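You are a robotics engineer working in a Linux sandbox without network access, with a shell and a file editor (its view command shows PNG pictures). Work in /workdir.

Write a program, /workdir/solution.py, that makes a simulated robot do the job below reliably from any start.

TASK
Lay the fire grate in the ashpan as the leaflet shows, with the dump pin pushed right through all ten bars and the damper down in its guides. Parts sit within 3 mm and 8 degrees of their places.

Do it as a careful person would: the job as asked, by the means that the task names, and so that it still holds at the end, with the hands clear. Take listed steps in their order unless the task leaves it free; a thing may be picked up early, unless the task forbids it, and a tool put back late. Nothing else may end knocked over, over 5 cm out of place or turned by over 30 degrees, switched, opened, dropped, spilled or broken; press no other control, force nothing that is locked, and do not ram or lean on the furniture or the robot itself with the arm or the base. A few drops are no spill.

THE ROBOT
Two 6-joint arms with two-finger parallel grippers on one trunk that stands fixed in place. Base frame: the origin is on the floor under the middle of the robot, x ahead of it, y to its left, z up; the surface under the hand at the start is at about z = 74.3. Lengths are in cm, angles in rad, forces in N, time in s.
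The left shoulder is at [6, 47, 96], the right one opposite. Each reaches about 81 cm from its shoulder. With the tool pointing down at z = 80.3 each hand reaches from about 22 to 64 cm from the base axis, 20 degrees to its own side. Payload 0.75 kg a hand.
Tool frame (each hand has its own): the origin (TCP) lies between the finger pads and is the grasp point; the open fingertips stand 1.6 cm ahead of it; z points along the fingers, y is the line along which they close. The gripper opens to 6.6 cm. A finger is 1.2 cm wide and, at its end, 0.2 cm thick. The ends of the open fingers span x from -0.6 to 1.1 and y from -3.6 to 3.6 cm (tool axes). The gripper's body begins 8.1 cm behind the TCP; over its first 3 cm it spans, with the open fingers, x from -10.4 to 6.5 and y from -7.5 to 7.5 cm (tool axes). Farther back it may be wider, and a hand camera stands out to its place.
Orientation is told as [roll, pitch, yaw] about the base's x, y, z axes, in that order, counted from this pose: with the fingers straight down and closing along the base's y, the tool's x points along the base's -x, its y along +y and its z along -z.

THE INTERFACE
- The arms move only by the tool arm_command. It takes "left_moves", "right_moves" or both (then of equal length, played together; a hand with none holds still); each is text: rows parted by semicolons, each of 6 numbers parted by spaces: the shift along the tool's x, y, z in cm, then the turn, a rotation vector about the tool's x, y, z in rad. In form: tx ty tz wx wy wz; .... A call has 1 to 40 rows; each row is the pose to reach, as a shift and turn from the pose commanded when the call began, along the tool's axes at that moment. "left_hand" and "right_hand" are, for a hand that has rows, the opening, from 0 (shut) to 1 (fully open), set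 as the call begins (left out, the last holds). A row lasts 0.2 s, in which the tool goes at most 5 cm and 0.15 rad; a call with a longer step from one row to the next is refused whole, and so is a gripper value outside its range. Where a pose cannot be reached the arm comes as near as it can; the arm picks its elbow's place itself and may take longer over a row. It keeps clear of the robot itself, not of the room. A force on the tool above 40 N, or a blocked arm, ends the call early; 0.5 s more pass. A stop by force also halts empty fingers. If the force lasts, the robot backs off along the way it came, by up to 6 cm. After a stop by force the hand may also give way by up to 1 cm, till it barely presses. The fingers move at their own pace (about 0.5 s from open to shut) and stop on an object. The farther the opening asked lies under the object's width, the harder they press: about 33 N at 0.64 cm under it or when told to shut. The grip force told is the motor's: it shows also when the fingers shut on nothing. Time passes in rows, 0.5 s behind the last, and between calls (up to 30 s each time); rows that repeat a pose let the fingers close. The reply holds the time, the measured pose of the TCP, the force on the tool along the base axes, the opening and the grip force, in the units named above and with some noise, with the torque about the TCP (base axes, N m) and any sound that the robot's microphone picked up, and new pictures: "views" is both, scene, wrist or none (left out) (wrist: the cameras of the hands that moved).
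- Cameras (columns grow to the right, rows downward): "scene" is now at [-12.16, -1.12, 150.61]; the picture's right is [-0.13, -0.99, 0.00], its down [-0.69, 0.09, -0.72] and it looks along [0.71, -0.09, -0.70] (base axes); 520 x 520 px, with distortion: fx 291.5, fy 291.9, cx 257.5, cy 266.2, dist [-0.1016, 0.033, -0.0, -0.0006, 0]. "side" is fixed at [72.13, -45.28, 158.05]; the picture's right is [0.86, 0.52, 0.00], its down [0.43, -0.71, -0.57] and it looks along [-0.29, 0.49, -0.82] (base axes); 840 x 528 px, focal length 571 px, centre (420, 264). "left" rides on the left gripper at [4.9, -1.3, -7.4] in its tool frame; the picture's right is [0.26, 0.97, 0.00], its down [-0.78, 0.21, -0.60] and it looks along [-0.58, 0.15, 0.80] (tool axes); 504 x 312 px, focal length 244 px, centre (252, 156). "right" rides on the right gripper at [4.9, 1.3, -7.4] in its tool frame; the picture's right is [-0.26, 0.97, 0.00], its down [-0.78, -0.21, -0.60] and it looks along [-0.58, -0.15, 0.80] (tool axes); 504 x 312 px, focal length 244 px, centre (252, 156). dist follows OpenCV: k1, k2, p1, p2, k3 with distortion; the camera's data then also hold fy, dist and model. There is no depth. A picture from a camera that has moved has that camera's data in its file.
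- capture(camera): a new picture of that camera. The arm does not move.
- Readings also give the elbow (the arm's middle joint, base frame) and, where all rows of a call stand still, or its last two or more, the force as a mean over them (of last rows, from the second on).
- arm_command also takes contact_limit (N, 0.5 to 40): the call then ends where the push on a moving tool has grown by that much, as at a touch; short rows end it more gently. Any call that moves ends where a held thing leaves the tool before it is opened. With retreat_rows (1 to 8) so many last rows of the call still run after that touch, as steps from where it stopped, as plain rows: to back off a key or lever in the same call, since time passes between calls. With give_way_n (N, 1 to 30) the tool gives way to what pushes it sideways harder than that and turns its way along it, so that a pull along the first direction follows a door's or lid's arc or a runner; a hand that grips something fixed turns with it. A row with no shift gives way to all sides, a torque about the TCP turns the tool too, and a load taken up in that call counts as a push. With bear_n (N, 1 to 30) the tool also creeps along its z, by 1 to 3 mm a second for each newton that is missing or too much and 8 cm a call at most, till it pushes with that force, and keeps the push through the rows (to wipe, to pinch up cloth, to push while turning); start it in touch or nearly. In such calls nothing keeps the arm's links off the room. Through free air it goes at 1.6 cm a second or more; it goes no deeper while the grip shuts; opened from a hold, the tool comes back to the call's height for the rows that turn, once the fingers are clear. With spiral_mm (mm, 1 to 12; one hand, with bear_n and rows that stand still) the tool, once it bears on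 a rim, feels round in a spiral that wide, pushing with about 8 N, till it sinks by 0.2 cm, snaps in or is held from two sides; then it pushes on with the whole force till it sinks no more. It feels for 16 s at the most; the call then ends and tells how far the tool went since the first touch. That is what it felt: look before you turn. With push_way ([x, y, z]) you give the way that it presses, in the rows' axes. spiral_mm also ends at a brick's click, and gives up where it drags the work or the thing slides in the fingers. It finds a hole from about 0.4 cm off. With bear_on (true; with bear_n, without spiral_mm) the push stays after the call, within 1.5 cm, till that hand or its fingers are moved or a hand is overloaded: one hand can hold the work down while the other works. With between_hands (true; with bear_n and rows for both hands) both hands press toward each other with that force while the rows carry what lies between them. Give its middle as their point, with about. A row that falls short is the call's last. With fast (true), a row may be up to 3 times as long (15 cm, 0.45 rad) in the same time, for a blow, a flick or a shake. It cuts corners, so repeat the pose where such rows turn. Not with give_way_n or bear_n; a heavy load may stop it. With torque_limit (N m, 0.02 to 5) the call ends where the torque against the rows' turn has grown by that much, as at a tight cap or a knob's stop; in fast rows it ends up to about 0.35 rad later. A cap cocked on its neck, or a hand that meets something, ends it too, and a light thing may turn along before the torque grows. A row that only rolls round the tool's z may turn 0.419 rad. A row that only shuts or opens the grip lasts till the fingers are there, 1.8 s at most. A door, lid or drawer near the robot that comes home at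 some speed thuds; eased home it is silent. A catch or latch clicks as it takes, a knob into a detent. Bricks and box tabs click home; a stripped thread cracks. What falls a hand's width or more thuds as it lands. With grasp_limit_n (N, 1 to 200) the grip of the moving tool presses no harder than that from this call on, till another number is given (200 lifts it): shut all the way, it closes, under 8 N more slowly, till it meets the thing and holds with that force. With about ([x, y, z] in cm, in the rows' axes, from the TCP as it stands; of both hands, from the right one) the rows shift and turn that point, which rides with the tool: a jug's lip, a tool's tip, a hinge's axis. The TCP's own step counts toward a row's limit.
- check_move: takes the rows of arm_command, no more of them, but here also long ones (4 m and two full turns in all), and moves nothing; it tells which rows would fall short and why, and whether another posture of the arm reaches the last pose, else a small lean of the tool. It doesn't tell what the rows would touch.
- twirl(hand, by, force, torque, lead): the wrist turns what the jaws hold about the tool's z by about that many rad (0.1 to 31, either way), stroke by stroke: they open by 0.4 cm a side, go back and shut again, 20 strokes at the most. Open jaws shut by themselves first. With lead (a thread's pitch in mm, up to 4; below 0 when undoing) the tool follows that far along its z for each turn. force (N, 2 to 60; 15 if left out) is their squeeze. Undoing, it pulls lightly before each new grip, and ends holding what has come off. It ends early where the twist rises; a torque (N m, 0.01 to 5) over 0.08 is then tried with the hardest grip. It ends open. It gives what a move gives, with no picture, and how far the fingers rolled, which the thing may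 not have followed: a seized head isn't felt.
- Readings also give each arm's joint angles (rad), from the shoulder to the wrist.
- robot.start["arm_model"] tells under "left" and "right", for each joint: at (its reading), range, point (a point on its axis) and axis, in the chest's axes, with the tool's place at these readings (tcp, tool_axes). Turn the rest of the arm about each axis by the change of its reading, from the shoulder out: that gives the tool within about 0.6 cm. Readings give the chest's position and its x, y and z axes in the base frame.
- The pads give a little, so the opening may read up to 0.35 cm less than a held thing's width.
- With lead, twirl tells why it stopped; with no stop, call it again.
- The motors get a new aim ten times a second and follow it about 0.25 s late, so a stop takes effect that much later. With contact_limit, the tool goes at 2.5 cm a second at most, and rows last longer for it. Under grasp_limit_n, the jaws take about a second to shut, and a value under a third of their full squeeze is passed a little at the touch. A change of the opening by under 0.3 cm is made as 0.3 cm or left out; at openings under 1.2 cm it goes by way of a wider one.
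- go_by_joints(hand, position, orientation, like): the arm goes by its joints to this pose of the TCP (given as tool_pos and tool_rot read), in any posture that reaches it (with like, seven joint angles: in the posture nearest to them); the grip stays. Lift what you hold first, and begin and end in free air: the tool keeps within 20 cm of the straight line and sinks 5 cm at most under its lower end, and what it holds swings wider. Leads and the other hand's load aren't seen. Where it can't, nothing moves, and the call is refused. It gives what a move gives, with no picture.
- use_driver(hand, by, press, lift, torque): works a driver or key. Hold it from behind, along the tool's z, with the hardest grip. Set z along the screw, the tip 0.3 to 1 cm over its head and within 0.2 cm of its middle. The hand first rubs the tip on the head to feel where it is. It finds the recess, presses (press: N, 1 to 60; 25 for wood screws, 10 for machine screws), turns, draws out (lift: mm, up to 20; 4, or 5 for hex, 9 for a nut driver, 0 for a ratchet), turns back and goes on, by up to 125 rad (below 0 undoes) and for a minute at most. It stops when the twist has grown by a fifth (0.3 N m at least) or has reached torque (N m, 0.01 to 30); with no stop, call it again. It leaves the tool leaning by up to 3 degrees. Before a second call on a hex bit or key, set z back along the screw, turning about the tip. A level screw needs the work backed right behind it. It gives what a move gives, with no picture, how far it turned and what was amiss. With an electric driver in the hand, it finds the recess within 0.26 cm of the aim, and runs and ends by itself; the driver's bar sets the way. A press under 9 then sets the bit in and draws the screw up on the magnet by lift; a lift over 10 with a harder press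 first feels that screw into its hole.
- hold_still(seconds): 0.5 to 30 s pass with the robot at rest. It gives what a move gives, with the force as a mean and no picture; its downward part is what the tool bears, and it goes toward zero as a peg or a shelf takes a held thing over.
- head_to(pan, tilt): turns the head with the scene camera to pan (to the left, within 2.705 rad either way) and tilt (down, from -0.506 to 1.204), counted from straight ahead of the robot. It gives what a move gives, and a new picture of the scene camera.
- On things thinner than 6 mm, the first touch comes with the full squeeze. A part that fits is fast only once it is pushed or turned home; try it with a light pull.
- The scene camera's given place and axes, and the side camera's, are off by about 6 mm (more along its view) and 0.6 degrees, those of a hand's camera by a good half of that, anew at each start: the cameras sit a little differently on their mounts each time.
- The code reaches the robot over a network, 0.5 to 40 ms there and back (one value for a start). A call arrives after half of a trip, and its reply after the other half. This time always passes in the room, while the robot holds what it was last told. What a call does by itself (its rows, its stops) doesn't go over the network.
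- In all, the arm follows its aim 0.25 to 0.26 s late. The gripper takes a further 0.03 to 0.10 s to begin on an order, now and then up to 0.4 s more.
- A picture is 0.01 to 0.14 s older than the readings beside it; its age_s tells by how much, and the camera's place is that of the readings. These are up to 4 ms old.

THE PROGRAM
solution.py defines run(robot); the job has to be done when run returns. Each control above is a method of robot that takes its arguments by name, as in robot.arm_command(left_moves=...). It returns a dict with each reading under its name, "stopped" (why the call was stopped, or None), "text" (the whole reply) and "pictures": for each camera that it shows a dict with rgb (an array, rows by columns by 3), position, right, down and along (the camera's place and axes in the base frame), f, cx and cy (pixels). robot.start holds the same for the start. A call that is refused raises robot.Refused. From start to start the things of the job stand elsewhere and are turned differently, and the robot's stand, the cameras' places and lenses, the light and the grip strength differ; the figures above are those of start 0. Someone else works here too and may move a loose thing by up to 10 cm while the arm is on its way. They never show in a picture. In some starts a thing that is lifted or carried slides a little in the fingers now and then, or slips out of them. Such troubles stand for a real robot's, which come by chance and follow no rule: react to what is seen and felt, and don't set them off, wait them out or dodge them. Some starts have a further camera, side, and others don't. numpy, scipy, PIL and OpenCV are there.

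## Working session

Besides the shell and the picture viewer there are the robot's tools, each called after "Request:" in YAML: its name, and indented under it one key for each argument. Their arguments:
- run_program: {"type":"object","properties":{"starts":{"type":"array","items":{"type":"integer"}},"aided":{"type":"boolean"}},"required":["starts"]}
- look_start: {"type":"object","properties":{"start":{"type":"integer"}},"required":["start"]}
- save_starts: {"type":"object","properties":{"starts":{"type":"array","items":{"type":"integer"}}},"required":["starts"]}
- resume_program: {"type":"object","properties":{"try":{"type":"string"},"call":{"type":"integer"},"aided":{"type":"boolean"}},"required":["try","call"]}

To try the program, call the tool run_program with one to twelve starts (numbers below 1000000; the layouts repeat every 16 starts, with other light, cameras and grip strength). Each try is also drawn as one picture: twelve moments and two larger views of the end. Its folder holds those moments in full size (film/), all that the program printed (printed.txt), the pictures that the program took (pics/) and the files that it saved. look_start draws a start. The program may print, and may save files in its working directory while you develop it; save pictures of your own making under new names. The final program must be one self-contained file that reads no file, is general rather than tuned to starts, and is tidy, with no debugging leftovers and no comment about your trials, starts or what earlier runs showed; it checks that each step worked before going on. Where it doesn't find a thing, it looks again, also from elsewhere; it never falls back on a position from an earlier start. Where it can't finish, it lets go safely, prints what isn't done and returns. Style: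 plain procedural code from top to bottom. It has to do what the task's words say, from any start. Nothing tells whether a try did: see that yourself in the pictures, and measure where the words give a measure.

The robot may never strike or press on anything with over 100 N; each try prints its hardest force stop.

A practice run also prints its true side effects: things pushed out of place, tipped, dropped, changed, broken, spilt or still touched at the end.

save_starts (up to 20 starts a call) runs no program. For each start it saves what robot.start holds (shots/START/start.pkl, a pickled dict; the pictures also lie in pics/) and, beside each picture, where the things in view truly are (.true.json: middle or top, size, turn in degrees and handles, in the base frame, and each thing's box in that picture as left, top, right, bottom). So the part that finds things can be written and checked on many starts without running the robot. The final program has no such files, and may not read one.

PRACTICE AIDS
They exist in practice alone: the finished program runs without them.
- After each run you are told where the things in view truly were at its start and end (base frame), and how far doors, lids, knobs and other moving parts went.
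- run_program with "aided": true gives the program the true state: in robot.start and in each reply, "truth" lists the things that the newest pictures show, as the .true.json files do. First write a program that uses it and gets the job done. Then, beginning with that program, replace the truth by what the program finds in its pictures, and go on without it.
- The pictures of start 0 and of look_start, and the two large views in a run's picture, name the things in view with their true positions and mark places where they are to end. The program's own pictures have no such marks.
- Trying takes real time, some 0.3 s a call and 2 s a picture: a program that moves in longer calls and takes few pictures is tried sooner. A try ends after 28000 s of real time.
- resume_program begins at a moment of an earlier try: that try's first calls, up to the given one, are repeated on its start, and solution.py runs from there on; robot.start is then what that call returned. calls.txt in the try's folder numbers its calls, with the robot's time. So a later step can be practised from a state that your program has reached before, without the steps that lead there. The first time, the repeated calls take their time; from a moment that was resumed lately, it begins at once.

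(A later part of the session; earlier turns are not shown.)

```bash
cd /workdir && cat src/c_arms.py src/d_vision.py
```

```text
# ---------------------------------------------------------------- the arms

FULL_OPENING = 6.6
UPPER_ARM, UPPER_ARM_BEND = np.hypot(30, 6), np.arctan2(6, 30)
FOREARM_LENGTH, HAND_LENGTH = 30.0, 20.0
JOINTS = [0, 1, 3, 4, 5, 6]  # the readings that belong to real joints
FINGERS_DOWN = np.diag([-1.0, 1, -1])

# An arm's errors in the filter: joint offsets, the shoulder's place, the camera's place on the
# wrist, and a small rest that fades as the arm moves on.
BEND, SHOULDER, LENS, REST = (slice(k, k + 6) for k in (0, 6, 12, 18))
REST_SPREAD = spread(0.06, 0.0025)
SCATTER = np.array([0.8, 1.5, 2, 2, 2, 2]) * 1e-3  # how far a joint misses a small step


def forward(arm, joints):
    """The read tool pose in the shoulder's frame, each joint's twist, and the forearm's pose."""
    ways = [arm.side * Z, Y, Y, arm.side * Z, Y, arm.side * Z]
    links = [(0, 0, 0), (6, 0, 30), (0, 0, FOREARM_LENGTH), (0, 0, 0), (0, 0, 0),
             (0, 0, HAND_LENGTH)]
    frame, frames, columns = np.eye(4), [], []
    for angle, way, link in zip(joints, ways, links):
        axis = frame[:3, :3] @ way
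        columns.append(np.r_[np.cross(frame[:3, 3], axis), axis])
        frame = frame @ turned(way * angle) @ pose(link)
        frames.append(frame)
    return frame, np.array(columns).T, frames[2]


def backward(arm, tool):
    """The joint angles for a tool pose in the shoulder's frame, the arm stretched if too far."""
    wrist = tool[:3, 3] - tool[:3, 2] * HAND_LENGTH
    heading = np.arctan2(wrist[1], wrist[0])
    elbow = np.arccos(np.clip((wrist @ wrist - UPPER_ARM ** 2 - FOREARM_LENGTH ** 2)
                              / (2 * UPPER_ARM * FOREARM_LENGTH), -1, 1))
    lean = np.arctan2(np.hypot(*wrist[:2]), wrist[2]) - np.arctan2(
        FOREARM_LENGTH * np.sin(elbow), UPPER_ARM + FOREARM_LENGTH * np.cos(elbow))
    left = (turn(Z * heading) @ turn(Y * (lean + elbow))).T @ tool[:3, :3]
    return np.array([arm.side * heading, lean - UPPER_ARM_BEND, elbow + UPPER_ARM_BEND,
                     arm.side * np.arctan2(left[1, 2], left[0, 2]),
                     np.arccos(np.clip(left[2, 2], -1, 1)),
                     arm.side * np.arctan2(left[2, 1], -left[2, 0])])


def wrist_frames(arm, joints):
    """The arm's shoulder and the frame that carries its camera, as they truly stand."""
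    shoulder = nudged(arm.shoulder, arm.errors[SHOULDER])
    carrier = shoulder @ forward(arm, joints + arm.errors[BEND])[0]
    return shoulder, nudged(carrier, arm.errors[REST])


def camera_pose(arm, joints):
    return wrist_frames(arm, joints)[1] @ nudged(arm.mount, arm.errors[LENS])


def tool_pose(arm, joints=None):
    return camera_pose(arm, arm.joints if joints is None else joints) @ inverse(arm.mount)


def joints_for(arm, tool):
    """The readings at which the tool truly stands at this pose."""
    carrier = tool @ arm.mount @ inverse(nudged(arm.mount, arm.errors[LENS]))
    shoulder = nudged(arm.shoulder, arm.errors[SHOULDER])
    return backward(arm, inverse(shoulder) @ nudged(carrier, -arm.errors[REST])) - arm.errors[BEND]


def error_twists(arm, joints):
    """How each of the arm's errors moves its hand."""
    shoulder, carrier = wrist_frames(arm, joints)
    by_joint = twists(shoulder[:3, 3], shoulder[:3, :3]) @ forward(arm, joints + arm.errors[BEND])[1]
    return np.hstack([by_joint, twists(shoulder[:3, 3]),
                      twists(apply(carrier, arm.mount[:3, 3]), carrier[:3, :3]),
                      twists(carrier[:3, 3])])


def strain(arm, tool):
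    """0 for a comfortable pose, growing toward the arm's limits, inf beyond them."""
    joints = joints_for(arm, tool)
    stretch = np.minimum(joints, joints + arm.errors[BEND])[2] - UPPER_ARM_BEND
    room = np.minimum(joints - arm.limits[:, 0], arm.limits[:, 1] - joints).min()
    if stretch < 0.3 or room < 0.12 or joints[4] < 0.2 or abs(joints[3]) > 2.6:
        return np.inf
    return max(0, 0.65 - stretch) * 4 + max(0, 0.45 - joints[4]) * 3 + max(0, 0.3 - room) * 3


def friction_band(arm):
    """How far each joint's command can change before the joint turns round."""
    reach = np.hypot(*forward(arm, arm.joints)[0][:2, 3])
    return np.array([4, 0.7 * reach, 14, 6, 8, 7]) * 1e-3


def take_readings(job, reply):
    for arm in job.arms:
        axes = Rotation.from_euler("xyz", reply[arm.name + "_tool_rot"]).as_matrix() @ FINGERS_DOWN
        arm.joints = backward(arm, pose(reply[arm.name + "_tool_pos"] - arm.root, axes))
        arm.opening = reply[arm.name + "_opening"]


def reset_command(job, arm):
    """Rows count from the commanded pose, so command one that is known. Needs free air."""
    arm.trail = np.array([-2, -4, -10, -7, -9, -1]) * 1e-3 - friction_band(arm) * (0, 1, 0, 0, 0, 0)
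    arm.command = arm.joints + arm.trail + friction_band(arm) / 2
    aim = forward(arm, arm.command)[0]
    angles = Rotation.from_matrix(aim[:3, :3] @ FINGERS_DOWN).as_euler("xyz")
    take_readings(job, job.robot.go_by_joints(
        hand=arm.name, position=(aim[:3, 3] + arm.root).tolist(), orientation=angles.tolist(),
        like=np.insert(arm.command, 2, 0).tolist()))
    arm.adrift = False


def send(job, arm, commands, opening=None):
    """Play commanded joint angles as rows. False if the call was cut short."""
    origin = inverse(forward(arm, arm.command)[0])
    steps = [origin @ forward(arm, command)[0] for command in commands]
    order = {arm.name + "_moves": "; ".join(
        " ".join(f"{v:.5f}" for v in between(np.eye(4), step)) for step in steps)}
    if opening is not None:
        order[arm.name + "_hand"] = float(np.clip(opening / FULL_OPENING, 0, 1))
    before = tool_pose(arm)
    reply = job.robot.arm_command(**order)
    take_readings(job, reply)
    fade_rest(job, arm, between(before, tool_pose(arm)))
    whole = not reply["stopped"] and not any("out of reach" in key for key in reply)
    if whole:
        arm.command = commands[-1]
    else:
        arm.command, arm.adrift = arm.joints + arm.trail + friction_band(arm) / 2, True
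    return whole


def follow(job, arm, path, opening=None):
    """Bring the readings along a path of joint angles, one a row.

    Friction holds a joint back, so its command has to lead it: by arm.trail while its angle
    falls, and by the friction band more while it grows. Every move measures that anew.
    """
    for first in range(0, len(path), 20):
        start, band = arm.joints, friction_band(arm)
        lead, last, way = arm.command - start, start, np.zeros(6)
        commands = []
        for joints in path[first:first + 20]:
            going = np.abs(joints - last) > SCATTER * 0.7
            way = np.where(going, np.sign(joints - last), way)
            last = np.where(going, joints, last)
            commands.append(last + np.where(way == 0, lead, arm.trail + band * (way > 0)))
        if not send(job, arm, commands + commands[-1:] * 2, opening):
            return False
        lead, band = arm.command - arm.joints, friction_band(arm)
        went = (arm.joints - start) * np.sign(last - start) > 3e-3
        slid = np.where(went & (way != 0), lead - band * (way > 0), arm.trail)
        arm.trail = np.clip(slid, lead - band, lead)
    return True


def rows_for(step, pace):
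    """How many rows a nudge takes, at about pace cm a row."""
    return int(np.ceil(max(np.linalg.norm(step[:3]) / pace, np.linalg.norm(step[3:]) / 0.1, 1)))


def glide(job, arm, goal, pace=0.5, opening=None):
    """Move the tool straight to the goal."""
    start = tool_pose(arm)
    step = between(start, goal)
    count = rows_for(step, pace)
    path = [joints_for(arm, nudged(start, step * (k + 1) / count)) for k in range(count)]
    return follow(job, arm, path, opening)


def miss(arm, goal, point=TIP):
    """The nudge, about a point of the tool's frame, that the tool still lacks."""
    return between(tool_pose(arm) @ pose(point), goal @ pose(point))


def settle(job, arm, goal, frame, tolerance, tries=6):
    """Creep until a frame that rides on the tool stands at the goal, within tolerances along the
    goal's axes. Each step uses only the joints that will gain more than they scatter."""
    scale = np.kron(np.eye(2), goal[:3, :3].T) / np.array(tolerance)[:, None]
    for left in range(tries, -1, -1):
        here = tool_pose(arm) @ frame
        lack = scale @ between(here, goal)
        if np.abs(lack).max() < 1 or not left:
            break
        effect = scale @ twists(-here[:3, 3]) @ error_twists(arm, arm.joints)[:, BEND]
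        ahead = arm.command - arm.joints - arm.trail
        best = np.inf, None
        for used in list(product((0, 1), repeat=6))[1:]:
            some = effect * used
            step = np.linalg.solve(some.T @ some + 400 * np.eye(6), some.T @ lack)
            slack = np.where(step > 0, friction_band(arm) - ahead, ahead).clip(0)
            scatter = SCATTER + slack * (0.2, 0.08, 0.25, 0.25, 0.3, 0.25)
            left_over = np.sum((lack - some @ step) ** 2) + np.sum((some * scatter) ** 2)
            best = min(best, (left_over, step), key=lambda pair: pair[0])
        count = int(np.ceil(np.abs(best[1]).max() / 0.03))
        if not follow(job, arm, [arm.joints + best[1] * (k + 1) / count for k in range(count)]):
            return False
    return np.abs(lack).max() < 1.5


def set_opening(job, arm, opening):
    return send(job, arm, [arm.command] * 4, opening)


# ---------------------------------------------------------------- seeing


def slopes_of(rgb):
    """A picture's colour slopes along its columns and rows, at three blurs."""
    rgb, slopes = rgb.astype(np.float32), {}
    for blur in (0.7, 1.5, 3.0):
        smooth = cv2.GaussianBlur(rgb, (0, 0), blur)
        light = cv2.GaussianBlur(rgb.mean(2), (0, 0), blur + 2)[..., None] + 15
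        gain = np.float32(np.hypot(blur, 1) * 2.5 / 8) / light
        slopes[blur] = cv2.Sobel(smooth, -1, 1, 0) * gain, cv2.Sobel(smooth, -1, 0, 1) * gain
    return slopes


def view_of(picture):
    axes = np.array([picture["right"], picture["down"], picture["along"]]).T
    return Record(rgb=picture["rgb"], slopes=slopes_of(picture["rgb"]), focal=picture["f"],
                  centre=np.array([picture["cx"], picture["cy"]]) - 0.5,
                  size=np.array(picture["rgb"].shape[1::-1]),
                  told=pose(picture["position"], Rotation.from_matrix(axes).as_matrix()))


def project(view, points):
    return view.centre + view.focal * points[..., :2] / np.maximum(points[..., 2:], 1e-3)


def rays_through(view, pixels):
    return np.c_[(pixels - view.centre) / view.focal, np.ones(len(pixels))]


def cast(view, bodies, pixels):
    """What the pixels show of bodies (shape, pose in the camera): depth, body, stuff, normal."""
    rays = rays_through(view, pixels)
    depth, normal = np.full(len(rays), 1e3), np.zeros((len(rays), 3))
    owner, stuff = np.full(len(rays), -1), np.full(len(rays), STUFF["unknown"])
    for number, (shape, place) in enumerate(bodies):
        corners = apply(place, shape.corners)
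        low, high = project(view, corners).min(1), project(view, corners).max(1)
        cut = corners[..., 2].min(1) < 0.3
        low[cut], high[cut] = -1e4, 1e4
        shown = np.nonzero((corners[..., 2].max(1) > 0.3) & (high > -9).all(1)
                           & (low < view.size + 9).all(1))[0]
        u, v = pixels[:, :1], pixels[:, 1:]
        ray, which = np.nonzero((u > low[shown, 0]) & (u < high[shown, 0])
                                & (v > low[shown, 1]) & (v < high[shown, 1]))
        which = shown[which]
        normals = shape.planes[..., :3] @ place[:3, :3].T
        offsets = shape.planes[..., 3] - normals @ place[:3, 3]
        facing = np.einsum("ijk,ik->ij", normals[which], rays[ray])
        far = -offsets[which] / np.where(np.abs(facing) < 1e-9, 1e-9, facing)
        entries = np.where(facing < 0, far, -1e9)
        entry = entries.max(1)
        hit = np.nonzero((entry < np.where(facing < 0, 1e9, far).min(1)) & (entry > 0.3)
                         & (entry < depth[ray]))[0]
        hit = hit[np.argsort(-entry[hit])]
        depth[ray[hit]], owner[ray[hit]] = entry[hit], number
        stuff[ray[hit]] = shape.stuff[which[hit]]
        normal[ray[hit]] = normals[which[hit], entries[hit].argmax(1)]
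    return depth, owner, stuff, normal


def edge_points(view, shape, place, spacing):
    """Points (camera frame) on the edges that face the camera, and their normals in the picture."""
    a, b = apply(place, shape.edges[:, 0]), apply(place, shape.edges[:, 1])
    faces = np.einsum("ijk,ik->ij", shape.edges[:, 2:] @ place[:3, :3].T, a)
    keep = (faces.min(1) < 0) & (np.maximum(a[:, 2], b[:, 2]) > 2)
    a, b = a[keep], b[keep]
    for near, far in ((a, b), (b, a)):
        cut = near[:, 2] < 2
        near[cut] += (far - near)[cut] * ((2 - near[cut, 2]) / (far - near)[cut, 2])[:, None]
    run = project(view, b) - project(view, a)
    length = np.linalg.norm(run, axis=1)
    counts = np.where(length > 3, np.clip(np.round(length / spacing), 1, 600), 0).astype(int)
    edge = np.repeat(np.arange(len(a)), counts)
    share = (np.arange(len(edge)) - np.repeat(np.cumsum(counts) - counts, counts) + 0.5) / counts[edge]
    share = share * a[edge, 2] / (share * a[edge, 2] + (1 - share) * b[edge, 2])
    points = a[edge] + (b - a)[edge] * share[:, None]
    inside = ((project(view, points) > 2) & (project(view, points) < view.size - 3)).all(1)
    return points[inside], unit(run)[edge[inside]] @ np.array([[0, 1], [-1, 0]])


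def outline(view, camera, bodies, wanted, spacing=5.0):
    """Samples of the wanted bodies' visible edges, with the contrast that each should show
    where the board is lit, and where it lies in shadow."""
    bodies = [(shape, inverse(camera) @ place) for shape, place in bodies]
    found = [edge_points(view, *bodies[number], spacing) for number in wanted]
    owner = np.repeat(wanted, [len(points) for points, _ in found])
    points, across = (np.vstack(part) for part in zip(*found))
    pixels = project(view, points)
    probes = np.vstack([pixels + across * step for step in (-0.05, 0.05, -1.2, 1.2, -3.5, 3.5)])
    depth, _, stuff, normal = cast(view, bodies, probes)
    lit = np.clip(normal @ camera[2, :3], 0, 1)[:, None] ** 1.5
    colour = (PALETTE[stuff, 0] * lit + PALETTE[stuff, 1] * (1 - lit)).reshape(6, -1, 3)
    depth, stuff = depth.reshape(6, -1), stuff.reshape(6, -1)
    close, contrast = (2 * (colour[k + 1] - colour[k])
                       / (colour[k + 1] + colour[k]).mean(1, keepdims=True) for k in (0, 2))
    rounded = np.isin(stuff[0], (STUFF["pin"], STUFF["brass"])) & (stuff[0] == stuff[1])
    vivid = np.isin(stuff[:2], (STUFF["red"], STUFF["brass"], STUFF["pin"])).any(0)
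    hidden = (depth[:2].min(0) < points[:, 2] - 0.08) | (
        (stuff == STUFF["robot"]) & (depth < points[:, 2] + 1)).any(0)
    keep = ((np.linalg.norm(contrast, axis=1) > 0.2) & ((contrast * close).sum(1) > 0.03) & ~hidden
            & ~rounded & (vivid | (stuff[2:4] != STUFF["unknown"]).all(0)))
    shaded = colour[2:4] * np.where(stuff[2:4] == STUFF["board"], 0.4, 1)[..., None]
    unsure = (np.isin(stuff[2:4], (STUFF["bar"], STUFF["pan"], STUFF["bearer"], STUFF["pin"]))
              & (lit.reshape(6, -1)[2:4] > 0.3)).any(0)
    second = np.where(unsure[:, None], shaded[1] - shaded[0], contrast)
    return Record(owner=owner[keep], points=points[keep], pixels=pixels[keep], across=across[keep],
                  contrast=unit(np.stack([contrast, second], 1)[keep]))


def pixel_motion(view, camera, points):
    """How the points' pixels move with a twist of the points in the kit's frame."""
    x, y, z = points.T
    by_shift = view.focal * np.array([[1 / z, 0 * z, -x / z ** 2], [0 * z, 1 / z, -y / z ** 2]])
    by_shift = by_shift.transpose(2, 0, 1) @ camera[:3, :3].T
    return np.concatenate([by_shift, np.cross(apply(camera, points)[:, None], by_shift)], 2)


def edge_motion(view, camera, marks):
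    """How far each sample moves across its edge with a twist."""
    return np.einsum("ij,ijk->ik", marks.across, pixel_motion(view, camera, marks.points))


def slopes_at(view, blur, pixels, method=cv2.INTER_LINEAR):
    return [cv2.remap(image, pixels.astype(np.float32), None, method) for image in view.slopes[blur]]


def find_edges(view, marks, reach):
    """For each sample the offset of the best edge of its contrast, and that edge's weight."""
    steps, across = np.arange(-reach - 1, reach + 1.01, 0.5), marks.across[:, None]
    du, dv = slopes_at(view, 0.7, marks.pixels[:, None] + across * steps[:, None], cv2.INTER_CUBIC)
    rise = ((du * across[..., :1] + dv * across[..., 1:]) @ marks.contrast.transpose(0, 2, 1)).max(2)
    before, here, after = rise[:, :-2], rise[:, 1:-1], rise[:, 2:]
    weight = np.where((here >= before) & (here > after) & (here > 0.08),
                      here / (np.abs(here) + 0.3), 0)
    best = np.arange(len(rise)), (weight * np.exp(-0.5 * (steps[1:-1] / reach) ** 2)).argmax(1)
    bow = np.minimum((before - 2 * here + after)[best], -1e-6)
    offset = steps[1:-1][best[1]] + 0.25 * (before - after)[best] / bow
    return np.where(weight[best] > 0, offset, 0), weight[best]


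def best_twist(job, view, camera, marks, covariance):
    """Try many twists of the samples, narrowing in on the one that lays them on edges."""
    some = job.dice.permutation(len(marks.pixels))[:300]
    root = np.linalg.cholesky(covariance + 1e-10 * np.eye(6))
    motion = pixel_motion(view, camera, marks.points[some]) @ root
    sway = np.einsum("ijk,ijl->kl", motion, motion) / len(some)
    across = marks.across[some, None].astype(np.float32)
    contrast = marks.contrast[some].transpose(0, 2, 1).astype(np.float32)
    rounds = [(3.0, 1500), (3.0, 700)] * int(np.trace(sway) > 30) + [(1.5, 600), (1.5, 400), (1.5, 300)]
    tries = job.dice.normal(size=(rounds[0][1], 6))
    tries[0] = 0
    for number, (blur, count) in enumerate(rounds):
        du, dv = slopes_at(view, blur, marks.pixels[some, None] + tries @ motion.transpose(0, 2, 1))
        rise = (du * across[..., :1] + dv * across[..., 1:]) @ contrast
        rise = np.maximum(rise[..., 0], rise[..., 1])
        score = (rise / (np.abs(rise) + 0.3)).mean(0) - 0.002 * (tries ** 2).sum(1)
        best = tries[np.argsort(-score)[:20]]
        step = blur * (1.2 if number < len(rounds) - 2 else 0.6)
        narrow = np.linalg.inv(np.linalg.cholesky(2 * sway / step ** 2 + 6 * np.eye(6)))
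        parents = best[(job.dice.random(count) ** 2 * 20).astype(int)]
        tries = np.vstack([best, parents + job.dice.normal(size=(count, 6)) @ narrow])
    return root @ best[0]


def finger_outline(view, arm):
    bodies = finger_bodies(inverse(arm.mount), view.opening)
    points, across = map(np.vstack, zip(*(edge_points(view, *body, 4.0) for body in bodies)))
    pixels = project(view, points)
    left, right = (cast(view, bodies, pixels + across * step)[1] for step in (-1.5, 1.5))
    keep = ((left < 0) != (right < 0)) & (apply(arm.mount, points)[:, 2] > -3)
    return Record(points=points[keep], pixels=pixels[keep],
                  across=(across * np.where(left < 0, -1, 1)[:, None])[keep],
                  contrast=unit(np.ones((keep.sum(), 2, 3))))


def calibrate_mount(job, arm, views):
    """Find the camera's true place on the hand from the outlines of the open fingers."""
    told = arm.mount
    lightest = Record(**vars(views[0]))
    lightest.slopes = slopes_of(np.max([view.rgb for view in views], 0))
    for shift in (0.45, 0.25, 0.1):
        about = twists(arm.mount[:3, 3], arm.mount[:3, :3])
        twist = best_twist(job, lightest, arm.mount, finger_outline(lightest, arm),
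                           about @ spread((shift, shift, 2 * shift), 0.002) @ about.T)
        arm.mount = nudged(arm.mount, -twists(-arm.mount[:3, 3]) @ twist)
    for reach in (8, 6, 3, 3):
        firmness = np.linalg.inv(spread(0.5, 0.006))
        pull = firmness @ between(arm.mount, told)
        for view in views:
            marks = finger_outline(view, arm)
            offset, found = find_edges(view, marks, reach)
            effect = -edge_motion(view, arm.mount, marks) @ twists(arm.mount[:3, 3])
            weight = 0.05 * found / (1 + (3 * offset / reach) ** 2)
            firmness = firmness + effect.T @ (effect * weight[:, None])
            pull = pull + effect.T @ (weight * offset)
        arm.mount = nudged(arm.mount, np.linalg.solve(firmness, pull))
    offset, found = find_edges(lightest, finger_outline(lightest, arm), 3)
    return np.mean((found > 0) & (np.abs(offset) < 2))


# ---------------------------------------------------------------- keeping track

SEEN = 0.45  # the share of a part's edges that must show where they are expected


def carrier_pose(job, thing):
    """The pose of what the part is told relative to: a hand, the pan or the board."""
    if thing.on is None:
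        return np.eye(4)
    return place_of(job, thing.on) if thing.on is job.pan else tool_pose(thing.on)


def place_of(job, thing):
    return carrier_pose(job, thing) @ nudged(thing.pose, thing.errors)


def set_place(job, thing, place, on, covariance):
    """Begin a part's estimate anew."""
    thing.on, thing.lost = on, False
    thing.pose, thing.errors[:] = inverse(carrier_pose(job, thing)) @ place, 0
    job.covariance[thing.slot], job.covariance[:, thing.slot] = 0, 0
    loosen(job, thing, covariance)


def loosen(job, thing, covariance):
    """Add doubt along the carrier's axes. A held part turns about the fingertips."""
    about = twists(TIP - thing.pose[:3, 3]) if thing.on in job.arms else np.eye(6)
    job.covariance[thing.slot, thing.slot] += about @ covariance @ about.T


def fade_rest(job, arm, step):
    kept = 0.9 * np.exp(-np.linalg.norm(step * (1, 1, 1, 15, 15, 15)) / 10)
    slot = slice(arm.slot.start + REST.start, arm.slot.stop)
    job.errors[slot] *= kept
    job.covariance[slot] *= kept
    job.covariance[:, slot] *= kept
    job.covariance[slot, slot] += REST_SPREAD * (1 - kept ** 2)


def state_twists(job, item):
    """How each number in the filter moves an arm's hand or a part."""
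    result = np.zeros((6, len(job.errors)))
    if item in job.arms:
        result[:, item.slot] = error_twists(item, item.joints)
        return result
    if item.on is not None:
        result = state_twists(job, item.on)
    result[:, item.slot] = twists(place_of(job, item)[:3, 3], carrier_pose(job, item)[:3, :3])
    return result


def finger_bodies(tool, opening):
    return [(FINGERS[side], tool @ pose(Y * side * opening / 2)) for side in BOTH]


def hand_bodies(arm, tool, opening):
    return finger_bodies(tool, opening) + [(HANDS[arm.side], tool)]


def arm_bodies(arm, joints=None):
    joints = arm.joints if joints is None else joints
    forearm = wrist_frames(arm, joints)[0] @ forward(arm, joints + arm.errors[BEND])[2]
    return hand_bodies(arm, tool_pose(arm, joints), arm.opening) + [(FOREARM, forearm)]


def other(job, arm):
    return job.arms[arm is job.arms[0]]


def scene_bodies(job, arm, things):
    """The board, the given parts, and what else may hide them or lie behind them."""
    return ([(SHAPES["board"], np.eye(4))] + [(t.shape, place_of(job, t)) for t in things]
            + [(GROUND, np.eye(4))] + finger_bodies(tool_pose(arm), arm.opening)
            + arm_bodies(other(job, arm)))


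def snap(job, arm):
    view = view_of(job.robot.capture(camera=arm.name)["pictures"][arm.name])
    view.arm, view.joints, view.opening, view.taken = arm, arm.joints, arm.opening, False
    return view


def pull_in(job, view, things, group, moves, covariance):
    """Shift the estimates so that the group's outlines (0: the board) lie on edges."""
    camera = camera_pose(view.arm, view.arm.joints)
    marks = outline(view, camera, scene_bodies(job, view.arm, things), group, 4.0)
    if len(marks.pixels) >= 20:
        uncertain = moves @ covariance @ moves.T
        twist = best_twist(job, view, camera, marks, uncertain)
        job.errors += covariance @ moves.T @ np.linalg.solve(uncertain + 1e-10 * np.eye(6), twist)


def fit_edges(job, view, things, trusted, expected):
    """Refine all estimates on the trusted outlines. Gives the new covariance and what was seen."""
    arm, prior = view.arm, np.linalg.inv(job.covariance)
    firmness = prior
    for reach in (4, 3, 2):
        camera = camera_pose(arm, arm.joints)
        marks = outline(view, camera, scene_bodies(job, arm, things), range(len(things) + 1))
        if len(marks.pixels) == 0:
            return job.covariance, np.zeros(len(things) + 1), np.zeros(len(things) + 1)
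        moves = np.array([np.zeros((6, len(job.errors)))] + [state_twists(job, t) for t in things])
        effect = np.einsum("ik,ikn->in", edge_motion(view, camera, marks),
                           (moves - state_twists(job, arm))[marks.owner])
        offset, found = find_edges(view, marks, reach)
        step = np.zeros(len(job.errors))
        for _ in range(4):
            weight = 0.3 * found * trusted[marks.owner] / (1 + (3.5 * (offset - effect @ step) / reach) ** 2)
            firmness = prior + effect.T @ (effect * weight[:, None])
            step = np.linalg.solve(firmness, effect.T @ (weight * offset) + prior @ (expected - job.errors))
        job.errors += step
    met = (found > 0) & (np.abs(offset - effect @ step) < 1.3)
    view.marks, view.met = marks, met
    return (np.linalg.inv(firmness), np.bincount(marks.owner, minlength=len(things) + 1),
            np.bincount(marks.owner, met, minlength=len(things) + 1))


def absorb(job, view):
    """Update the filter from a hand camera's picture, and note how well each part showed."""
    arm, expected = view.arm, job.errors.copy()
    things = [t for t in job.things if not t.lost]
    for thing in job.things:
        thing.shown = thing.share = 0
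        loosen(job, thing, spread(0.03, 0.006) if thing.on in job.arms else spread(0.008, 0.0008))
    sway = [np.trace(job.covariance[t.slot, t.slot] * (1, 1, 1, 36, 36, 36)) ** 0.5 for t in things]
    loose = [t for t, amount in zip(things, sway) if amount > 0.15 or t.on in job.arms]
    firm = [0] + [k + 1 for k, t in enumerate(things) if t not in loose and t.on not in loose]
    pull_in(job, view, things, firm, -state_twists(job, arm), 2 * job.covariance)
    for thing in loose:
        own = np.zeros(len(job.errors))
        own[thing.slot] = 1
        group = [k + 1 for k, t in enumerate(things) if t is thing or t.on is thing]
        pull_in(job, view, things, group, state_twists(job, thing) * own,
                2 * job.covariance * np.outer(own, own))
    covariance, shown, met = fit_edges(job, view, things, np.ones(len(things) + 1), expected)
    trusted = met >= SEEN * shown
    if not trusted.all():
        covariance = fit_edges(job, view, things, trusted, expected)[0]
    for thing, count, good in zip(things, shown[1:], met[1:]):
        thing.shown, thing.share = count, good / max(count, 1)
    view.taken = met[trusted].sum() >= max(25, 0.35 * shown.sum())
    if view.taken:
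        job.covariance = (covariance + covariance.T) / 2
    else:
        job.errors[:] = expected
    view.camera = camera_pose(arm, arm.joints)
    return view


def look(job, arm):
    return absorb(job, snap(job, arm))


def sighted(thing):
    return thing.shown >= 20 and thing.share >= SEEN


def missed(thing):
    return thing.shown >= 20 and thing.share < SEEN
```

```bash
cd /workdir && cat src/e_setup.py src/f_clear.py src/g_grips.py
```

```text
# ---------------------------------------------------------------- setting up

# Where the board's holders would keep each kind of part. The cameras check every one.
HOLDERS = dict(pan=[pose()], bearer=[pose((12.5, y, 1.9)) for y in (-13.5, 13.5)],
               bar=[pose((0, y, 1.2)) for y in BAR_HOLDERS], pin=[pose((-12.6, 13.5, 1.7))],
               damper=[pose((-11.55, -15, 2.2), turn(-0.035 * Y))])
BOARD_TOP = 75.5


def new_job(robot):
    job = Record(robot=robot, arms=[], things=[], dice=np.random.default_rng(0),
                 errors=np.zeros(138), covariance=np.zeros((138, 138)))
    for number, (name, side) in enumerate((("right", 1), ("left", -1))):
        model, slot = robot.start["arm_model"][name], slice(24 * number, 24 * number + 24)
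        root = np.array(robot.start["chest position"]) + model["point"][1]
        job.arms.append(Record(name=name, side=side, root=root, slot=slot, errors=job.errors[slot],
                               shoulder=pose(root - (46, 0, BOARD_TOP)),
                               limits=np.array(model["range"], float)[JOINTS], holds=None))
        job.covariance[slot, slot] = block_diag(
            np.diag([0.012, 0.008, 0.008, 0.035, 0.025, 0.06]) ** 2, spread(0.5, 0.005),
            spread(0.15, 0.005), REST_SPREAD)
    take_readings(job, robot.start)
    for arm in job.arms:
        told = view_of(robot.start["pictures"][arm.name]).told
        arm.mount = inverse(pose(arm.root) @ forward(arm, arm.joints)[0]) @ told
    for kind, places in HOLDERS.items():
        for place in places:
            first = 48 + 6 * len(job.things)
            thing = Record(name=f"{kind} {len(job.things)}", kind=kind, shape=SHAPES[kind],
                           slot=slice(first, first + 6), errors=job.errors[first:first + 6],
                           seat=None, shown=0, share=0)
            job.things.append(thing)
            set_place(job, thing, place, None, spread(0.06, 0.006))
    job.pan = job.things[0]
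    return job


def find_board(picture):
    """The board's pose in the base frame: where the most bare wood fills its outline."""
    xs, ys = np.arange(10, 100, 0.5), np.arange(-60, 60, 0.5)
    points = np.stack([*np.meshgrid(xs, ys, indexing="ij"), np.full((len(xs), len(ys)), BOARD_TOP)], 2)
    axes = np.array([picture["right"], picture["down"], picture["along"]])
    lens = np.array([[picture["f"], 0, picture["cx"] - 0.5],
                     [0, picture.get("fy", picture["f"]), picture["cy"] - 0.5], [0, 0, 1]])
    pixels = cv2.projectPoints((points.reshape(-1, 3) - picture["position"]) @ axes.T, 0 * X, 0 * X,
                               lens, np.array(picture.get("dist", np.zeros(5)), float))[0]
    plan = cv2.remap(picture["rgb"], pixels.reshape(len(xs), len(ys), 2).astype(np.float32), None,
                     cv2.INTER_LINEAR).astype(np.float32) + 8
    red, green, blue = plan.transpose(2, 0, 1)
    wood = np.float32((red > 1.15 * blue) & (red < 2.2 * blue) & (green > 0.76 * red)
                      & (green < 1.02 * red) & (red > 70))
    best = (0, None)
    grid = np.stack(np.meshgrid(*[np.arange(-38, 38.1, 0.5)] * 2, indexing="ij"), 2)
    for yaw in np.arange(-0.6, 0.61, 0.02):
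        outside = (np.abs(grid @ turn(Z * yaw)[:2, :2]) - (16, 27)).max(2)
        rim = np.float32(np.clip(-outside, -0.5, 0.5) * (np.abs(outside) < 3))
        score = cv2.filter2D(wood, -1, rim / rim.clip(0).sum(), borderType=cv2.BORDER_CONSTANT)
        row, column = np.unravel_index(score.argmax(), score.shape)
        if score.max() > best[0]:
            best = score.max(), pose((xs[row], ys[column], BOARD_TOP), turn(Z * yaw))
    return best[1] if best[0] > 0.35 else None


def place_kit(job, board):
    """Tell the arms' places in the kit's frame. What is wrong in the board's pose moves both."""
    moves = np.zeros((len(job.errors), 6))
    for arm in job.arms:
        arm.shoulder = inverse(board) @ pose(arm.root)
        moves[arm.slot][SHOULDER] = twists(-arm.shoulder[:3, 3])
    job.covariance += moves @ np.diag([1.2, 1.0, 0.3, 0.002, 0.002, 0.015]) ** 2 @ moves.T
    job.board = board
# ---------------------------------------------------------------- keeping clear


def distance_to(shape, points, reach):
    """The points' least distance from the shape (below 0 inside it), or reach if that is less."""
    margin = max(reach, 0)
    points = points[(np.abs(points - shape.middle) < shape.half + margin).all(1)]
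    point, which = np.nonzero(((points[:, None] > shape.low - margin)
                               & (points[:, None] < shape.high + margin)).all(2))
    planes = shape.planes[which]
    beyond = np.einsum("ijk,ik->ij", planes[..., :3], points[point]) + planes[..., 3]
    return beyond.max(1).min(initial=reach)


def gap(these, those, reach):
    """The least distance between two lists of bodies, or reach if that is less."""
    def bounds(bodies):
        return (np.array([apply(place, shape.middle) for shape, place in bodies]),
                np.array([np.abs(place[:3, :3]) @ shape.half for shape, place in bodies]))

    (here, this_half), (there, that_half) = bounds(these), bounds(those)
    apart = (np.abs(here[:, None] - there) - this_half[:, None] - that_half).max(2)
    for i, j in np.argwhere(apart < reach):
        (this, this_place), (that, that_place) = these[i], those[j]
        relative = inverse(that_place) @ this_place
        reach = distance_to(that, apply(relative, this.dots), reach)
        reach = distance_to(this, apply(inverse(relative), that.dots), reach)
    return reach


def obstacles(job, without=None):
    """Everything that stands still, but for one part."""
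    return ([(shape, np.eye(4)) for shape in (SHAPES["board"], GROUND, SURROUNDINGS)]
            + [(STAND, inverse(job.board))]
            + [(t.shape, place_of(job, t)) for t in job.things
               if not t.lost and t is not without and t.on not in job.arms])


def in_hand(thing):
    return nudged(thing.pose, thing.errors)


def laden_bodies(job, arm, joints):
    return arm_bodies(arm, joints) + [(t.shape, tool_pose(arm, joints) @ in_hand(t))
                                      for t in job.things if t.on is arm and not t.lost]


def joint_path(arm, stops):
    """Rows of at most about 2.5 cm and 0.1 rad through these joint angles."""
    path = []
    for start, end in zip(stops, stops[1:]):
        poses = [forward(arm, joints)[0] for joints in np.linspace(start, end, 7)]
        count = max(rows_for(6 * between(a, b), 2.5) for a, b in zip(poses, poses[1:]))
        path += list(np.linspace(start, end, count + 1)[1:])
    return path


def lifted(joints, angle):
    """The arm swung up at its shoulder, the hand's lean kept as far as the wrist allows."""
    return joints + angle * np.array([0, -1, 0, 0, np.cos(joints[3]) * (joints[4] < 1.7), 0])


def route(job, arm, end, margin=2.0):
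    """A clear path to these joint angles, over the top if need be, or None."""
    start, partner = arm.joints, other(job, arm)
    around = obstacles(job) + laden_bodies(job, partner, partner.joints)
    rooms = [max(gap(laden_bodies(job, arm, joints), around, margin), 0.1) - 0.3
             for joints in (start, end)]

    def clear(joints):
        need = min(margin, *(room + 4 * np.linalg.norm(joints - stop)
                             for room, stop in zip(rooms, (start, end))))
        return gap(laden_bodies(job, arm, joints), around, need) >= need

    swings = sorted(product((0, 0.04, 0.09, 0.16, 0.28), repeat=2), key=sum)
    ways = [[lifted(start, up), lifted(end, down)] for up, down in swings]
    ways += [[lifted(start, up), (start + end + bulge * parked(arm)) / (2 + bulge), lifted(end, up)]
             for bulge in (1, 3, 20) for up in (0, 0.09, 0.2)]
    for stops in ways:
        path = joint_path(arm, [start, *stops, end])
        if all(map(clear, path[2::3])) and all(map(clear, path)):
            return path
    return None


def parked(arm):
    return backward(arm, pose((21, 7 * arm.side, 6), FINGERS_DOWN))


def go_to(job, arm, end, opening=None):
    """Travel to these joint angles. False if there is no way or the arm was stopped."""
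    if opening is not None and opening < arm.opening:
        arm.opening = min(arm.opening, FULL_OPENING)
    elif opening is not None:
        arm.opening = opening
    path = route(job, arm, end)
    arrived = path is not None and follow(job, arm, path, opening)
    for thing in job.things:
        if thing.on is arm:
            loosen(job, thing, spread((0.2, 0.01, 0.2), (0.015, 0.05, 0.01)))
    return arrived


def travel(job, arm, goal, opening=None):
    return go_to(job, arm, joints_for(arm, goal), opening)


def park(job, arm):
    return np.abs(arm.joints - parked(arm)).max() < 0.1 or go_to(job, arm, parked(arm))


def vantage(job, arm, target, wish, distance, around, room=2.5):
    """A clear pose from which the hand's camera sees the target, looking about along wish."""
    sight = unit(TIP + 0.5 * X - arm.mount[:3, 3])
    choices = []
    for yaw, pitch, roll in product(np.arange(-12, 12) * np.pi / 12, np.arange(-2, 5) * 0.25,
                                    (-0.5, -0.25, 0, 0.25, 0.5)):
        axes = turn(Z * yaw) @ turn(-Y * pitch) @ turn(X * roll) @ FINGERS_DOWN
        astray = np.linalg.norm(axes @ sight - unit(np.array(wish, float)))
        if astray < 0.9:
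            tool = pose(target - axes @ (sight * distance + arm.mount[:3, 3]), axes)
            cost = 3 * astray + 0.5 * abs(roll) + 0.2 * abs(yaw) + strain(arm, tool)
            choices.append((cost, len(choices), tool))
    for cost, _, tool in sorted(choices):
        if cost < np.inf and gap(hand_bodies(arm, tool, FULL_OPENING), around, room) >= room:
            return tool
    return None


def look_at(job, arm, target, wish, distance, around=(), room=2.5):
    """Bring the open hand's camera to see the target. Gives the picture, or None."""
    partner = other(job, arm)
    around = [*around, *obstacles(job), *laden_bodies(job, partner, partner.joints)]
    tool = vantage(job, arm, np.array(target, float), wish, distance, around, room)
    if tool is None or not travel(job, arm, tool, FULL_OPENING):
        return None
    return snap(job, arm)
# ---------------------------------------------------------------- grips and plans


def grips_across(closing, heading, points, leans, width, spare, cost):
    """Grips that close along one axis of a part, the fingertips at one of the points.

    The fingers come along heading, turned about the closing axis by one of the leans (degrees).
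    Each point is its place and what that adds to the cost; spare is the opening beyond the width.
    """
    grips = []
    for (point, extra), lean, way in product(points, np.radians(leans), BOTH):
        along = turn(closing * lean) @ heading
        axes = np.c_[np.cross(closing * way, along), closing * way, along]
        grips.append(Record(tool=pose(point, axes) @ pose(-TIP), width=width, opening=width + spare,
                            cost=cost + extra + 0.6 * lean ** 2))
    return grips


def spots(axis, offsets, rest):
    return [(axis * offset + rest, 0.12 * offset ** 2) for offset in offsets]


LEANS = (-52, -45, -38, -30, -20, -10, 0, 10, 20, 30, 38, 45, 52)


def bar_grips():
    grips = grips_across(Y, -Z, spots(X, (-3, -2, -1, 0, 1, 2, 3), 0.25 * Z), LEANS, 0.8, 1.5, 0)
    grips += grips_across(Y, Z, spots(X, (-3, 0, 3), -0.1 * Z), LEANS[::2], 0.75, 1.5, 2)
    for side in BOTH:
        grips += grips_across(Z, side * Y, spots(X, (-4, -2.5, 0, 2.5, 4), 0.15 * side * Y),
                              LEANS[::2], 2.4, 0.8, 2)
    return grips


def bearer_grips():
    teeth = np.array([-2, -1, 0, 1, 2]) * NOTCH_PITCH
    grips = grips_across(Y, -Z, spots(Y, teeth, 0.9 * Z), LEANS, 2 * NOTCH_PITCH + 0.7, 0.65, 0)
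    grips += grips_across(X, -Z, spots(Y, teeth, -0.1 * Z), LEANS, 0.6, 1.6, 1)
    grips += grips_across(X, Z, spots(Y, teeth[::2], -0.6 * Z), LEANS[::2], 0.6, 1.6, 2)
    for side in BOTH:
        grips += grips_across(Z, side * X, spots(Y, teeth[::2], 0.15 * side * X), LEANS[::2],
                              3.8, 1.0, 2)
    return grips


def pin_grips():
    grips = []
    for roll in np.arange(24) * np.pi / 12:
        closing, heading = turn(Y * roll) @ X, turn(Y * roll) @ -Z
        grips += grips_across(closing, heading, [(0.45 * heading - 10 * Y, 0)],
                              (10, 20, 30, 40), 1.6, 1.4, 0)
        grips += grips_across(closing, heading, [(0.25 * heading - 3.5 * Y, 0)],
                              (-40, -20, 0, 20), 0.48, 1.5, 2)
    return grips


def damper_grips():
    grips = grips_across(X, -Z, spots(Y, (-3, -1.8, 1.8, 3), 1.3 * Z), LEANS, 0.3, 1.7, 0.5)
    grips += grips_across(X, Z, spots(Y, (-2, 2), -1.0 * Z), LEANS[::2], 0.3, 1.7, 2)
    for roll in np.arange(24) * np.pi / 12:
        closing, heading = turn(X * roll) @ Y, turn(X * roll) @ -Z
        grips += grips_across(closing, heading, [(0.6 * Z - 1.35 * X + 0.4 * heading, 0)],
                              (0, -15, -30, -45), 1.52, 1.4, 0)
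    for side in BOTH:
        grips += grips_across(Z, side * X, spots(Y, (-4, -2, 0, 2, 4), 0.5 * side * X), LEANS[::2],
                              4.4, 1.2, 2)
    return grips


GRIPS = dict(bar=bar_grips(), bearer=bearer_grips(), pin=pin_grips(), damper=damper_grips())

# The seats in the pan's frame, and where each kind of part hovers before it goes in.
SEATS = dict(bearer=[pose((x, 0, 4.07)) for x in (4, -4)],
             bar=[pose((0, side * (k + 0.5) * NOTCH_PITCH, 5.65)) for side in BOTH for k in range(5)],
             pin=[pose((0, 0.2, 5.78))], damper=[pose((-6.97, 0, 2.7))])
HOVER = dict(bearer=5.0 * Z, bar=3.0 * Z, pin=-21.5 * Y, damper=4.6 * Z - 0.8 * X)
STANDOFF = 3.0  # how far back from a grip the fingers wait and look
RELEASE_SPARE = 0.55


def backed(tool, distance):
    return tool @ pose(-Z * distance)


def releases(kind):
    """The poses, in a seat's frame, in which a part may be let go, each with its cost."""
    if kind == "pin":
        return [(turned(Y * roll), 0) for roll in np.arange(24) * np.pi / 12]
    if kind == "damper":
        return [(pose(Z * 0.1), 0), (pose(Z * 2.4), 0.5)]
    heights = (0.15,) if kind == "bearer" else (0.25, 0.55)
    rolls = (0,) if kind == "bearer" else (0, -0.13, 0.13)
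    return [(pose(Z * height, turn(X * roll) @ turn(Z * yaw)), height + 15 * abs(roll))
            for height, roll, yaw in product(heights, rolls, (0, np.pi))]


def crowding(arm, tools, opening, around):
    """A cost for the lack of room round the hand at these poses: inf where it would touch."""
    fingers = gap([body for tool in tools for body in finger_bodies(tool, opening)], around, 0.35)
    if fingers < 0.04:
        return np.inf
    hand = gap([(HANDS[arm.side], tool) for tool in tools], around, 1.5)
    return np.inf if hand < 0.4 else 5 * (0.35 - fingers) + 1.5 * (1.5 - hand)


def reach_cost(arm, tools):
    """The strain at the worst of the poses; inf if the wrist would have to flip between them."""
    joints = np.array([joints_for(arm, tool) for tool in tools])
    if np.abs(np.diff(joints, axis=0)).max() > 1.5:
        return np.inf
    return max(strain(arm, tool) for tool in tools)


def pick_options(job, arm, thing):
    """The cost of reaching the part where it lies, for each grip."""
    costs = []
    for grip in GRIPS[thing.kind]:
        tool = place_of(job, thing) @ grip.tool
        costs.append(np.inf if tool[2, 2] > -0.45 else
                     reach_cost(arm, [tool, backed(tool, STANDOFF), raised(tool, 4)]))
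    return np.array(costs)


def pick_crowding(job, arm, thing, grip):
    tool = place_of(job, thing) @ grip.tool
    return crowding(arm, [backed(tool, back) for back in (0, 1, STANDOFF)], grip.opening,
                    obstacles(job, thing))


def way_in(job, kind, seat, release, grip_tool):
    """The tool's poses from the hover to where it lets go."""
    frame = place_of(job, job.pan) @ seat
    hover = pose(HOVER[kind], release[:3, :3])
    return [frame @ nudged(hover, between(hover, release) * share) @ grip_tool for share in (0, 0.5, 1)]


def put_options(job, arm, kind, seat, grip_tool):
    """The releases that the arm can reach with this grip, each with its cost."""
    options = []
    for release, cost in releases(kind):
        if (release @ grip_tool)[2, 2] < -0.5:
            tools = way_in(job, kind, seat, release, grip_tool)
            cost += reach_cost(arm, tools + [backed(tools[-1], STANDOFF)])
            if cost < np.inf:
                options.append((cost + 0.3 * (1 + tools[-1][2, 2]), release))
    return options


def put_crowding(job, arm, thing, seat, release, grip):
    tools = way_in(job, thing.kind, seat, release, grip.tool)
    return crowding(arm, tools + [backed(tools[-1], 1)], grip.width + RELEASE_SPARE,
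                    obstacles(job, thing))


def cheapest(choices, extra_cost):
    """The choice whose cost and extra cost are least together. The extra is slow to reckon."""
    best = None
    for choice in sorted(choices, key=lambda c: c.cost):
        if choice.cost >= (best.cost if best else np.inf):
            break
        choice.cost += extra_cost(choice)
        if choice.cost < (best.cost if best else np.inf):
            best = choice
    return best


def plan_direct(job, thing, seat):
    """The best way for one hand to take the part to its seat, or None."""
    choices = []
    for arm in job.arms:
        for grip, reach in zip(GRIPS[thing.kind], pick_options(job, arm, thing)):
            if reach < np.inf:
                choices += [Record(arm=arm, grip=grip, release=release, cost=grip.cost + reach + cost)
                            for cost, release in put_options(job, arm, thing.kind, seat, grip.tool)]
    known = {}

    def extra_cost(c):
        key = c.arm.name, id(c.grip)
        if key not in known:
            known[key] = pick_crowding(job, c.arm, thing, c.grip)
        if known[key] == np.inf:
            return np.inf
        return known[key] + put_crowding(job, c.arm, thing, seat, c.release, c.grip)

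    return cheapest(choices, extra_cost)
```

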